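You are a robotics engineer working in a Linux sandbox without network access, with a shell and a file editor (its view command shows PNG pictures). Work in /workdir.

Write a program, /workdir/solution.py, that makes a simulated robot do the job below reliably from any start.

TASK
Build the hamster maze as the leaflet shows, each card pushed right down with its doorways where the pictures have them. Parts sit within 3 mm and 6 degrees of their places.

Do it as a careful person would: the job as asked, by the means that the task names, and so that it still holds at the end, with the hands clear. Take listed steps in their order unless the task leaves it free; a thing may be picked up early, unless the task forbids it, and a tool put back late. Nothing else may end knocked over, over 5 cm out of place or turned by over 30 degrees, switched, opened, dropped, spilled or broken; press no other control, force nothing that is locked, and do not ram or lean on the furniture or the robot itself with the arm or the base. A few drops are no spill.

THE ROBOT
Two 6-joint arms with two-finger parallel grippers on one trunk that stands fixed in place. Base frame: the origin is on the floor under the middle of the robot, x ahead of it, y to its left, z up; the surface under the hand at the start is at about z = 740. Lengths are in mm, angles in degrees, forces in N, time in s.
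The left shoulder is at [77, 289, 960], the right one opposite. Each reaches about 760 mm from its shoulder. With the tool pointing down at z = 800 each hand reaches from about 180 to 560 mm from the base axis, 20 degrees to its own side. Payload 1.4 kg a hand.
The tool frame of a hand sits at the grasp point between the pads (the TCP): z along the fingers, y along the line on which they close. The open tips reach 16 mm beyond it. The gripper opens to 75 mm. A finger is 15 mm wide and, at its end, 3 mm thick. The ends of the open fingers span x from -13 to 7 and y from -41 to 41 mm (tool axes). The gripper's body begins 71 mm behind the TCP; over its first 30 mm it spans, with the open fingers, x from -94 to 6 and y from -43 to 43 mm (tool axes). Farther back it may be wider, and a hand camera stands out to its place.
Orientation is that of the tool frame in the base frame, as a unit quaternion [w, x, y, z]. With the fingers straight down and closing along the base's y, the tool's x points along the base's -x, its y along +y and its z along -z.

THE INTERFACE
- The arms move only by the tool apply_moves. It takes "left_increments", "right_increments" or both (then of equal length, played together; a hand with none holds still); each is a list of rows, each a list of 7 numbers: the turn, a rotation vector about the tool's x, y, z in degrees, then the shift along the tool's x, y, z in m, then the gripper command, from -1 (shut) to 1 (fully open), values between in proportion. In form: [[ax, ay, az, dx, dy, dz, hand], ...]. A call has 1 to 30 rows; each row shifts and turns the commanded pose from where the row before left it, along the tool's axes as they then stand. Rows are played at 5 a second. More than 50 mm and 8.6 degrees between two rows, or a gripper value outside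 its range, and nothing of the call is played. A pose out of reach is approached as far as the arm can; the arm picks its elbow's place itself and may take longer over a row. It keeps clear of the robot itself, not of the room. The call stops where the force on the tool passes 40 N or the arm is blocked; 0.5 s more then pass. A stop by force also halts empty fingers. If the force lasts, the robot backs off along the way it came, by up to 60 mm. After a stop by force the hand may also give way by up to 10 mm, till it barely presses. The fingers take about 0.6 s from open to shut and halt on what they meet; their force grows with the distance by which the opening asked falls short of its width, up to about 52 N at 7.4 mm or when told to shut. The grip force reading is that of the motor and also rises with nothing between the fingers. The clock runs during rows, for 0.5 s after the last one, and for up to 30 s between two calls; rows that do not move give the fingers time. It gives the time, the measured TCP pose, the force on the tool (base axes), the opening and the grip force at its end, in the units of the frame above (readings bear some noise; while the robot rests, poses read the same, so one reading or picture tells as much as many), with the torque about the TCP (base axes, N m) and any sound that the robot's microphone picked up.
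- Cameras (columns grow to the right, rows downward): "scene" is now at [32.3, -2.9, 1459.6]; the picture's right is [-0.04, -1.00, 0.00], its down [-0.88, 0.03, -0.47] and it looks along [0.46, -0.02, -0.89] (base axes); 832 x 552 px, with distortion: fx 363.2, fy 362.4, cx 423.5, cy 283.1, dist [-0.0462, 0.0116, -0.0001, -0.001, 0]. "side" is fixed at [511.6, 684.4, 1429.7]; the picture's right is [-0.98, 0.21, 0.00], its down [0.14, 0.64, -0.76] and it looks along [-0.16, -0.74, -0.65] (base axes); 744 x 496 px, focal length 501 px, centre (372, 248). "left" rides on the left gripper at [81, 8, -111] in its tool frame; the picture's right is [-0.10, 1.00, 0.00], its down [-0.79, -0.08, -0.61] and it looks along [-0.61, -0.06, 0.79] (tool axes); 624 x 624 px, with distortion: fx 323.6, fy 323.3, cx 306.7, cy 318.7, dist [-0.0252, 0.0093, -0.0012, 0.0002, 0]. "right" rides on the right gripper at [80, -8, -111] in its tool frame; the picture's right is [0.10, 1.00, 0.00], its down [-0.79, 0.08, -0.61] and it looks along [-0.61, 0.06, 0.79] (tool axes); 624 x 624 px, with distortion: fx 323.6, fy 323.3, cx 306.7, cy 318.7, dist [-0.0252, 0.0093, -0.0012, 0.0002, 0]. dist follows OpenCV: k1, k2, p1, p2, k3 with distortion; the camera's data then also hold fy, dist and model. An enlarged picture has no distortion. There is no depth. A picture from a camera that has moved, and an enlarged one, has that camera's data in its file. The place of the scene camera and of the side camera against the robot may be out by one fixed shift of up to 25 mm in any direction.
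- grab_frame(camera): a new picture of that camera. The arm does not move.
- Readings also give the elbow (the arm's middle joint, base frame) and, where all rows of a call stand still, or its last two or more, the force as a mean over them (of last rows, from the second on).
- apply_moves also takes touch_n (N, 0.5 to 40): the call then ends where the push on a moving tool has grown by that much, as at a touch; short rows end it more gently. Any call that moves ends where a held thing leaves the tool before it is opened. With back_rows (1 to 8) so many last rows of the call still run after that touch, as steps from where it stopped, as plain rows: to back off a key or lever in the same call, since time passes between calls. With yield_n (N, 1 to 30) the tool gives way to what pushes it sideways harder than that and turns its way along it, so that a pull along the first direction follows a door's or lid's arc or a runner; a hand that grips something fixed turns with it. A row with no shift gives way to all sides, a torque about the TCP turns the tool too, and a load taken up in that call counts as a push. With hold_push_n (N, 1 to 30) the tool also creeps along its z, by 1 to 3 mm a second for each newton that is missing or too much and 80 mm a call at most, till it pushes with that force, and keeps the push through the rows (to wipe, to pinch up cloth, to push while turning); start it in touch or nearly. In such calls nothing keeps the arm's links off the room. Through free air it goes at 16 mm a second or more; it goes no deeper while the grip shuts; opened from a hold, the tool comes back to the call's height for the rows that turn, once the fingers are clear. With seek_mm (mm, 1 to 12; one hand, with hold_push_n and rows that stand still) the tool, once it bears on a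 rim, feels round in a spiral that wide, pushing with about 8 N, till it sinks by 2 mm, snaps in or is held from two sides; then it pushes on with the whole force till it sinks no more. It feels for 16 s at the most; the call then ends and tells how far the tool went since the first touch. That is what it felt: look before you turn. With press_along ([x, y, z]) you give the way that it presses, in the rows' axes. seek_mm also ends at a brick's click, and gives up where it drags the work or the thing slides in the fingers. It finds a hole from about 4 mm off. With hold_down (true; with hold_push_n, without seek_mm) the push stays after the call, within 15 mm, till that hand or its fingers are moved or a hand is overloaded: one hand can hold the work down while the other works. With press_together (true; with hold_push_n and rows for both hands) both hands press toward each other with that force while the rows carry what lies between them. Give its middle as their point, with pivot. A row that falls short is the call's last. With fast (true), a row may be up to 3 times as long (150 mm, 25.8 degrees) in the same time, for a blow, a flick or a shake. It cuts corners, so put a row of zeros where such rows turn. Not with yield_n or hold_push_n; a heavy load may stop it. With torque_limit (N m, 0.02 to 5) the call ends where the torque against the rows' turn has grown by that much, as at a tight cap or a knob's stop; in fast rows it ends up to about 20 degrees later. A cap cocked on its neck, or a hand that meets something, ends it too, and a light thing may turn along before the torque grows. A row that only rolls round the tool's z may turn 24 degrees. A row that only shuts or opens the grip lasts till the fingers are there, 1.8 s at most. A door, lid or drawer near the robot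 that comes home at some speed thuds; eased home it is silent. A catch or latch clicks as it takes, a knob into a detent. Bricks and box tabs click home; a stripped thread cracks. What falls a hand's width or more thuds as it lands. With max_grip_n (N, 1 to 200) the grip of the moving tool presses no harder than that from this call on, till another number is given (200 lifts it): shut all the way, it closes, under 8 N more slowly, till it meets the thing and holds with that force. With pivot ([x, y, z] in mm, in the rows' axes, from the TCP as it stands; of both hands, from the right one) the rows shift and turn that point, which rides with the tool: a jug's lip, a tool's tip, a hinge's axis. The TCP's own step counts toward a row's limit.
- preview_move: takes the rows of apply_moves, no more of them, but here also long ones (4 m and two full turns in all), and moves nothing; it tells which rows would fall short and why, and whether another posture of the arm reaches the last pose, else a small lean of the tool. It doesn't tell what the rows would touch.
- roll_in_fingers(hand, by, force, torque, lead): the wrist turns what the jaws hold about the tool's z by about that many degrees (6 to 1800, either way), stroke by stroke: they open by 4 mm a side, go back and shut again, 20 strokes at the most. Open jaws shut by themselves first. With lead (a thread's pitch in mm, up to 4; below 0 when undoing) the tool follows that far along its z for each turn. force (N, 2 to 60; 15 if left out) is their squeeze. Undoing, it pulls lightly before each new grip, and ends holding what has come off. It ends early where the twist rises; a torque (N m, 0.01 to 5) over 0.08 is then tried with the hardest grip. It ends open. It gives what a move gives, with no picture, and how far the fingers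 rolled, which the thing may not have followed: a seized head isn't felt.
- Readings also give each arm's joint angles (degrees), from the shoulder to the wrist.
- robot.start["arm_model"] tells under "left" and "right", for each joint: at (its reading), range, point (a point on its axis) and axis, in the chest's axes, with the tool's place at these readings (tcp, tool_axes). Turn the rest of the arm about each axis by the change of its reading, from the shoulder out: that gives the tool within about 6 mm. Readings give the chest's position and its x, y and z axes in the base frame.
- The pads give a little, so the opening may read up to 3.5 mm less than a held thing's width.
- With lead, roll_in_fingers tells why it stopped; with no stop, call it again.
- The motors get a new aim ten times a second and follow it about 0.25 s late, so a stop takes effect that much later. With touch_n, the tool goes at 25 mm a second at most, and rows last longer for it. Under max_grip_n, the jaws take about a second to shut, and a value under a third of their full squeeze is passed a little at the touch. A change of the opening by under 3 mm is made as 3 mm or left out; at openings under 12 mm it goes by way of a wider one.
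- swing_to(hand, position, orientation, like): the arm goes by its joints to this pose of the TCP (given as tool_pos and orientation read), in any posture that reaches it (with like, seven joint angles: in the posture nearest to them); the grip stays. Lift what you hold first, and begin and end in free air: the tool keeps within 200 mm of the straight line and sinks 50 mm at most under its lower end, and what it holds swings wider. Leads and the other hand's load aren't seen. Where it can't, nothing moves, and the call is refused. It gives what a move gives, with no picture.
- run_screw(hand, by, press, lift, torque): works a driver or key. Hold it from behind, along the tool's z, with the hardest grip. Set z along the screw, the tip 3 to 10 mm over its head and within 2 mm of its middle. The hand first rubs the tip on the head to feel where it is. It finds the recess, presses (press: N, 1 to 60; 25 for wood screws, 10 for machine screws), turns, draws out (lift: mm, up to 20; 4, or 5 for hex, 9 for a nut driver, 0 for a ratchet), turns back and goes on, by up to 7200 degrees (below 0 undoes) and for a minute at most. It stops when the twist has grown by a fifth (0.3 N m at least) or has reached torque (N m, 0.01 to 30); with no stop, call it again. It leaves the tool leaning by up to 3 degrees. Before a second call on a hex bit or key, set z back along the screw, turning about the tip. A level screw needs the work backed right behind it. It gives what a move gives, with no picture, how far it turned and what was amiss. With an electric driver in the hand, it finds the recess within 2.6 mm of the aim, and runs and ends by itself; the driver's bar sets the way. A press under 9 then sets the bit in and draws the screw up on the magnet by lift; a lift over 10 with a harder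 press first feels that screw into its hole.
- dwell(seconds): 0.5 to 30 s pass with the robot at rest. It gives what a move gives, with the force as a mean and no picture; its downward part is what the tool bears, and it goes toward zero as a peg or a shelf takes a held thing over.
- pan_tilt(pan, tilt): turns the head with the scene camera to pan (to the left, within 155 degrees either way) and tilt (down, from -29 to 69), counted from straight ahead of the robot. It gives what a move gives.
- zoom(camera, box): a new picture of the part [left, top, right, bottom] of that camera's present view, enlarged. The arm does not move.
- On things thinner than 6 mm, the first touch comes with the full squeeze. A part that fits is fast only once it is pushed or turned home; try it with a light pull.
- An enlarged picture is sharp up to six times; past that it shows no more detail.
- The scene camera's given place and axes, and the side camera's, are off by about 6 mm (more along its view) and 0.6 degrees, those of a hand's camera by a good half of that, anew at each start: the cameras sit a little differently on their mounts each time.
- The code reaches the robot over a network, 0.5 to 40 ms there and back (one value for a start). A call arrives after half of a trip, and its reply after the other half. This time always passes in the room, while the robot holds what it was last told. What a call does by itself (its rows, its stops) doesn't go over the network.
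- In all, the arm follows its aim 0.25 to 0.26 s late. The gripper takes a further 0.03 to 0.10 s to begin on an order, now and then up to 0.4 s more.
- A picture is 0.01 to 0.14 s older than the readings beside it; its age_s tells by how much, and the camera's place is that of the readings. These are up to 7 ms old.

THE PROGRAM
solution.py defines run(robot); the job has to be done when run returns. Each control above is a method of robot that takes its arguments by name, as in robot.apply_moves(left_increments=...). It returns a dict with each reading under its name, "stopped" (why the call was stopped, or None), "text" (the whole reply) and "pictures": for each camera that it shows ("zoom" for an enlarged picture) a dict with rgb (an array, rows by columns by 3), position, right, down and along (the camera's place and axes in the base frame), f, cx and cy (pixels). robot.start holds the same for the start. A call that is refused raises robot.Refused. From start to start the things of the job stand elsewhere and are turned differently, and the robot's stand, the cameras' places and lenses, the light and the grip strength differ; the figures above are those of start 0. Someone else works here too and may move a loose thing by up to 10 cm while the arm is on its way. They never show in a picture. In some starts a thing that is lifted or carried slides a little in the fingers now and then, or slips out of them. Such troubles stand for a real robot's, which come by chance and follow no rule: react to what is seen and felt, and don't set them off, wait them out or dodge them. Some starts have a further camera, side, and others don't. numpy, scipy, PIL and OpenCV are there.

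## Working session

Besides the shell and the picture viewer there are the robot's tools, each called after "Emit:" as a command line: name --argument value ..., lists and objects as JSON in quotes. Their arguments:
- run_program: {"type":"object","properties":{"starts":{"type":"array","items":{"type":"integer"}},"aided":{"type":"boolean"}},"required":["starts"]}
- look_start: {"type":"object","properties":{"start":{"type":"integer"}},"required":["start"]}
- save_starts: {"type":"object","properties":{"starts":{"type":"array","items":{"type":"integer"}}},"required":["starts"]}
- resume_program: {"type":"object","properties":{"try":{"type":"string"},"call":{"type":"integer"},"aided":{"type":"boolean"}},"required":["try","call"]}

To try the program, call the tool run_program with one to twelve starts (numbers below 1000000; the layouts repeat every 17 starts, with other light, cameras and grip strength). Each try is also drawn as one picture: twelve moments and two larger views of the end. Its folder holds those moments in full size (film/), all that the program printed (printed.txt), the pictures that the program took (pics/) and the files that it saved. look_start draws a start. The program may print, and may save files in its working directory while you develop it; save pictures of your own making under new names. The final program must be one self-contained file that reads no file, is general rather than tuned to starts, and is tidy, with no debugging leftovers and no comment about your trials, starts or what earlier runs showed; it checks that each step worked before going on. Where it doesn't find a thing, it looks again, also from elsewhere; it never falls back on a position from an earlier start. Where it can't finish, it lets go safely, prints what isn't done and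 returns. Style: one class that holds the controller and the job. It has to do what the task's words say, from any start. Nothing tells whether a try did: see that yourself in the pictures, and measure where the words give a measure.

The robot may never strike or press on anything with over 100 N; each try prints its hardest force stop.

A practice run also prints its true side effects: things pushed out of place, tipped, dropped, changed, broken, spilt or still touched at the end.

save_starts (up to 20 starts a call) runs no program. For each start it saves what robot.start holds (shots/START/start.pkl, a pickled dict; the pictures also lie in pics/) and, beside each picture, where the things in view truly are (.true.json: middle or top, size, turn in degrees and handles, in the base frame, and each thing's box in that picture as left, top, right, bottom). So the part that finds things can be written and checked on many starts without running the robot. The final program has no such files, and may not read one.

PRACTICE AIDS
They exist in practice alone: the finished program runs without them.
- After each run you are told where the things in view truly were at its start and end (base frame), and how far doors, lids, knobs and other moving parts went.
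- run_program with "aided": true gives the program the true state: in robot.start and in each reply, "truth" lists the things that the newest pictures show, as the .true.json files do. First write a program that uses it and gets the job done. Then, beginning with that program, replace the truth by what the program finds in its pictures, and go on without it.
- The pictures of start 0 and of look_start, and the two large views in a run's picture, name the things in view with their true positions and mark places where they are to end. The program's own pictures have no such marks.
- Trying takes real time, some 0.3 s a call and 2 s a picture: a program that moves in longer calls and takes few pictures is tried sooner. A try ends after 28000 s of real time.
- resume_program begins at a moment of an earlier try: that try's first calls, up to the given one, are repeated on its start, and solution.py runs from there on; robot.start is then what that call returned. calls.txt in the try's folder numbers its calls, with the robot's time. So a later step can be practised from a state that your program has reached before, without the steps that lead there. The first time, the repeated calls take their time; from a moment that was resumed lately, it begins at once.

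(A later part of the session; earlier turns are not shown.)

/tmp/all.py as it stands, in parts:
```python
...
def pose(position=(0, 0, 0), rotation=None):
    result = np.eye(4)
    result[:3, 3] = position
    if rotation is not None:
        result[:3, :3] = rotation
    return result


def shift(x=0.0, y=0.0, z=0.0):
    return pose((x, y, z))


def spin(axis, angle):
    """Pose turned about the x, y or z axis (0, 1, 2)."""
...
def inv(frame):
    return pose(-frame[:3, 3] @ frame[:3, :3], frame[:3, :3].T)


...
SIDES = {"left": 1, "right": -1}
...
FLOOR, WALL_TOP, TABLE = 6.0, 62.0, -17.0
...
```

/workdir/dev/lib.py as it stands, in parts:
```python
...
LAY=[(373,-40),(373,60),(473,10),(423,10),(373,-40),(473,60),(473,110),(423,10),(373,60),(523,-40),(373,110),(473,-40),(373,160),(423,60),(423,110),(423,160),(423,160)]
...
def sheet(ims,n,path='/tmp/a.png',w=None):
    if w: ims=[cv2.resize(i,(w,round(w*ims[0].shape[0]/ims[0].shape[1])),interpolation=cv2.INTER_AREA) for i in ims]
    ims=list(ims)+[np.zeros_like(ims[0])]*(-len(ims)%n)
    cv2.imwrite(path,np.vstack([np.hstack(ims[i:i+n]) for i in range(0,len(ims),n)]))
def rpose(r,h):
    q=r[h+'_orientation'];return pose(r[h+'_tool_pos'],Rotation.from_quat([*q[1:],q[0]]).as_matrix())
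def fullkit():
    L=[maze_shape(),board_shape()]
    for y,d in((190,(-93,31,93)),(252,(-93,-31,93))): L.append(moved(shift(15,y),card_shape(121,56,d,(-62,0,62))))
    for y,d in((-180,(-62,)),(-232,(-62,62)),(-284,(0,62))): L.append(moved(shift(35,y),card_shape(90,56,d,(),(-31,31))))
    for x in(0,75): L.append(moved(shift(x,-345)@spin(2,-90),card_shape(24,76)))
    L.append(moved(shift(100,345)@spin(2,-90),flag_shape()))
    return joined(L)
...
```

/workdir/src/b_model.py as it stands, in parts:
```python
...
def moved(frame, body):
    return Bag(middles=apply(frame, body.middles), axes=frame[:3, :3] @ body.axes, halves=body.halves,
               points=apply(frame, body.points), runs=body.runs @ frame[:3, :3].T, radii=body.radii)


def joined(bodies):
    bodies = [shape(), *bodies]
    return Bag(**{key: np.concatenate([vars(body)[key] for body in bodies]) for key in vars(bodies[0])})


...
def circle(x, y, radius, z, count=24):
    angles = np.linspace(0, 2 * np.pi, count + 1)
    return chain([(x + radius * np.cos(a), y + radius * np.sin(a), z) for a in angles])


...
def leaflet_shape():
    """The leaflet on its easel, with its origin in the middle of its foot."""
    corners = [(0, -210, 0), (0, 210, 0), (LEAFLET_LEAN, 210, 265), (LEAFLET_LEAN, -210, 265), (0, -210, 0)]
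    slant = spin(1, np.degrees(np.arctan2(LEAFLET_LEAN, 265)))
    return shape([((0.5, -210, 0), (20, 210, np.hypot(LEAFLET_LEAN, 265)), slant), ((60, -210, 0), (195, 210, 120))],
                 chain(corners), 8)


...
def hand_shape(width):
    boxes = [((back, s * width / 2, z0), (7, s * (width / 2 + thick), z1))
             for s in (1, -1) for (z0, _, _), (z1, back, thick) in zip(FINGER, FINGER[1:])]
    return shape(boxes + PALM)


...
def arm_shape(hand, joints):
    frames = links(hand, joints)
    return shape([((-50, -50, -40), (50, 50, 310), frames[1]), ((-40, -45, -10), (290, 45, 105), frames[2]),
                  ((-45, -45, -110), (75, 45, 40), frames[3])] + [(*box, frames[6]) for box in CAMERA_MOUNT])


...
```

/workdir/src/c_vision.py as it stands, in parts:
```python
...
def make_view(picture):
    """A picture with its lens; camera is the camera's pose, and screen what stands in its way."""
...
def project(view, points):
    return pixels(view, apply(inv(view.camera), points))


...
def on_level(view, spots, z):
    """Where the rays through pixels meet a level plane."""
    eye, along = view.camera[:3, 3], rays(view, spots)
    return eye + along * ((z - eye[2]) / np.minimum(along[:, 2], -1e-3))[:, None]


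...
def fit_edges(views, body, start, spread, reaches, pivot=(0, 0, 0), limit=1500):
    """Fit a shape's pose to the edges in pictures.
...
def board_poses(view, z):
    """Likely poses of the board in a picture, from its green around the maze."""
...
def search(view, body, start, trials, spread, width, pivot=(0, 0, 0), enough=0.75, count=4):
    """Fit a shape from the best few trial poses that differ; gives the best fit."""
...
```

View /tmp/a.png

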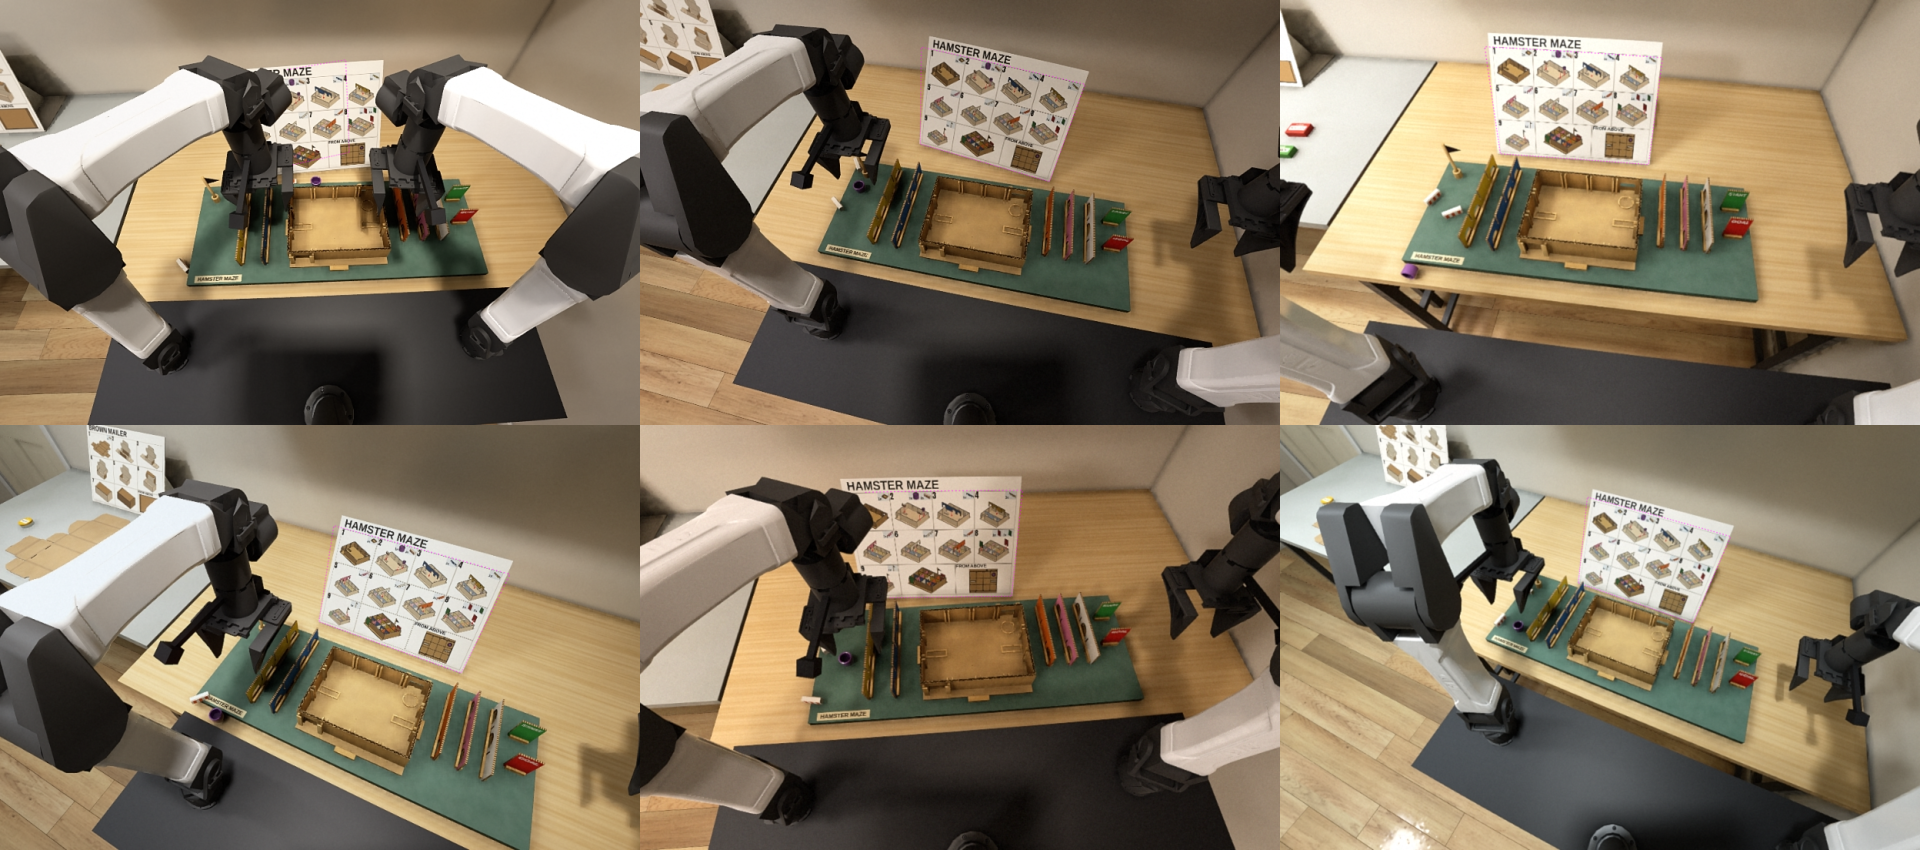

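```bash
cd /workdir/dev; cat > t13.py <<'EOF'
import lib
from lib import *
K=fullkit()
for s in(1,2,3,5,9,14,19,28):
    r=pickle.load(open(f'../shots/{s}/start.pkl','rb'));v=make_view(r['pictures']['scene'])
    v.screen=joined([arm_shape(h,np.delete(r[h+'_joint angles'],2)) for h in SIDES]+[moved(rpose(r,h),hand_shape(75)) for h in SIDES])
    f=max((fit_edges([v],K,T,[15,15,10,1,1,2],[12,8,6,4,3,2,2]) for T in board_poses(v,757)),key=lambda f:f.share)
    v.camera=inv(f.pose)@v.camera;v.screen=joined([moved(inv(f.pose),v.screen),K]);o=[]
    for L in(110,120,125,130,135,140,150):
        lib.LEAFLET_LEAN=L;LF=leaflet_shape()
        tr=[shift(x,y,TABLE)@spin(2,a) for x in range(150,260,8) for y in range(-160,161,8) for a in range(-15,16,3)]
        g=search(v,LF,shift(200,0,TABLE),tr,np.array([8,8,.3,.1,.1,2]),4);o.append((L,round(float(g.share),2),round(float(g.pose[0,3]))))
    print(s,o)
ims=[]
r=pickle.load(open(f'../shots/9/start.pkl','rb'))
for c in('scene','side'):
    v=make_view(r['pictures'][c]);im=np.ascontiguousarray(v.rgb[:,:,::-1]).astype(np.uint8)
    for z,col in((893,(0,255,0)),):
        for x in(60,100,140):
            P=project(v,np.array([(x,y,z) for y in np.linspace(-400,400,41)]))
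            for u in P: cv2.circle(im,tuple(u.astype(int)),1,col,-1)
    ims.append(cv2.resize(im,(900,600)))
sheet(ims,2)
EOF
python3 t13.py
```

```text
1 [(110, 0.63, 228), (120, 0.71, 242), (125, 0.69, 240), (130, 0.7, 228), (135, 0.79, 228), (140, 0.65, 228), (150, 0.85, 226)]
2 [(110, 0.57, 221), (120, 0.68, 210), (125, 0.64, 208), (130, 0.78, 196), (135, 0.82, 196), (140, 0.66, 196), (150, 0.87, 194)]
3 [(110, 0.55, 223), (120, 0.58, 237), (125, 0.67, 223), (130, 0.73, 223), (135, 0.84, 223), (140, 0.69, 223), (150, 0.75, 220)]
5 [(110, 0.58, 213), (120, 0.72, 211), (125, 0.7, 198), (130, 0.81, 199), (135, 0.86, 198), (140, 0.68, 198), (150, 0.87, 195)]
9 [(110, 0.55, 211), (120, 0.67, 214), (125, 0.71, 201), (130, 0.83, 201), (135, 0.84, 200), (140, 0.66, 201), (150, 0.8, 199)]
14 [(110, 0.6, 210), (120, 0.68, 222), (125, 0.65, 221), (130, 0.7, 210), (135, 0.82, 210), (140, 0.66, 210), (150, 0.85, 207)]
19 [(110, 0.53, 220), (120, 0.7, 210), (125, 0.66, 198), (130, 0.83, 196), (135, 0.82, 196), (140, 0.66, 196), (150, 0.82, 194)]
28 [(110, 0.63, 199), (120, 0.72, 213), (125, 0.67, 200), (130, 0.72, 200), (135, 0.8, 199), (140, 0.64, 199), (150, 0.91, 197)]
```

View /tmp/a.png

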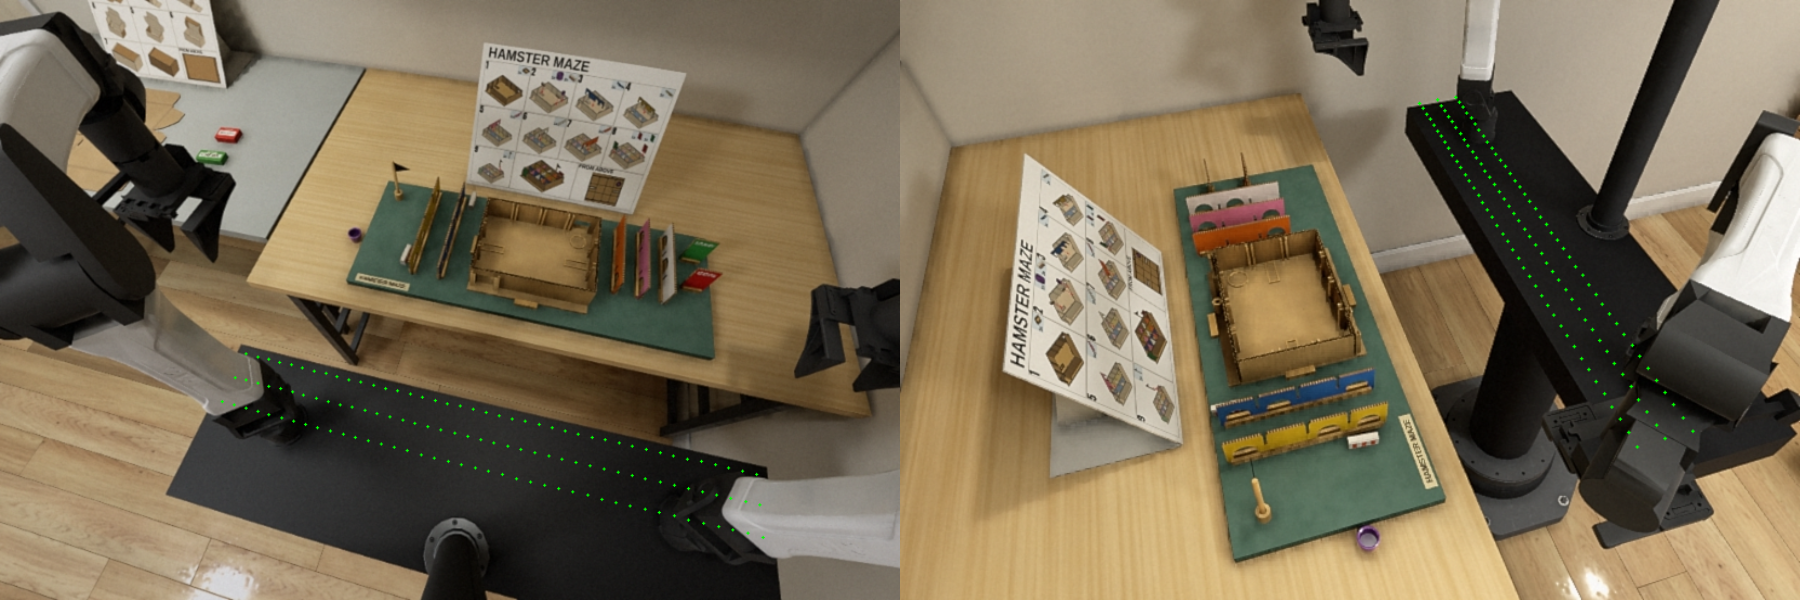

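```bash
cd /workdir/dev; cat > t14.py <<'EOF'
import lib
from lib import *
from scipy.optimize import least_squares
K=fullkit();s=9
r=pickle.load(open(f'../shots/{s}/start.pkl','rb'));V={};TK=shift(*LAY[s],757)
for c in('scene','side'):
    v=make_view(r['pictures'][c])
    f=max((fit_edges([v],K,T,[15,15,15,1,1,2],[12,8,6,4,3,2,2]) for T in board_poses(v,757)),key=lambda f:f.share)
    v.camera=TK@inv(f.pose)@v.camera;V[c]=v;print(c,f.share)
def tri(a,b):
    a=(np.array(a)+.5)*[832/900,552/600]-.5;b=(np.array(b)-[900,0]+.5)*[744/900,496/600]-.5
    q=least_squares(lambda P:np.r_[project(V['scene'],P)-a,project(V['side'],P)-b],[300,0,800]);return q.x,q.fun
print('plat right front',tri((766,467),(1408,105)))
print('leaf top left',tri((483,43),(1002,371)),'top right',tri((686,72),(1025,153)))
print('leaf bot left',tri((466,183),(1182,444)),'bot right',tri((634,213),(1163,250)))
a=(np.array([1405,131])-[900,0]+.5)*[744/900,496/600]-.5
for z in(820,830,840,850): print(z,on_level(V['side'],[a],z))
print(on_level(V['scene'],np.array([[240,345],[766,467],[167,494]])*832/900,895))
EOF
python3 t14.py
```

```text
scene 0.7522393403699
side 0.7976357433597246
plat right front (array([ 160.45, -425.53,  866.74]), array([ 0.42, -0.34,  0.61,  0.65]))
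leaf top left (array([ 871.89,  158.74, 1003.3 ]), array([ 0.07, -0.06,  0.04,  0.05])) top right (array([ 864.66, -261.22, 1006.67]), array([-0.65,  0.66, -0.41, -0.84]))
leaf bot left (array([720.25, 157.98, 744.41]), array([ 0.01, -0.  ,  0.  ,  0.  ])) bot right (array([ 710.41, -261.34,  752.22]), array([-1.04,  0.9 , -0.8 , -1.02]))
820 [[ 172.18 -405.82  820.  ]]
830 [[ 177.73 -392.25  830.  ]]
840 [[ 183.28 -378.68  840.  ]]
850 [[ 188.83 -365.11  850.  ]]
[[ 149.17  403.78  895.  ]
 [ 150.52 -402.95  895.  ]
 [ -73.15  399.61  895.  ]]
```

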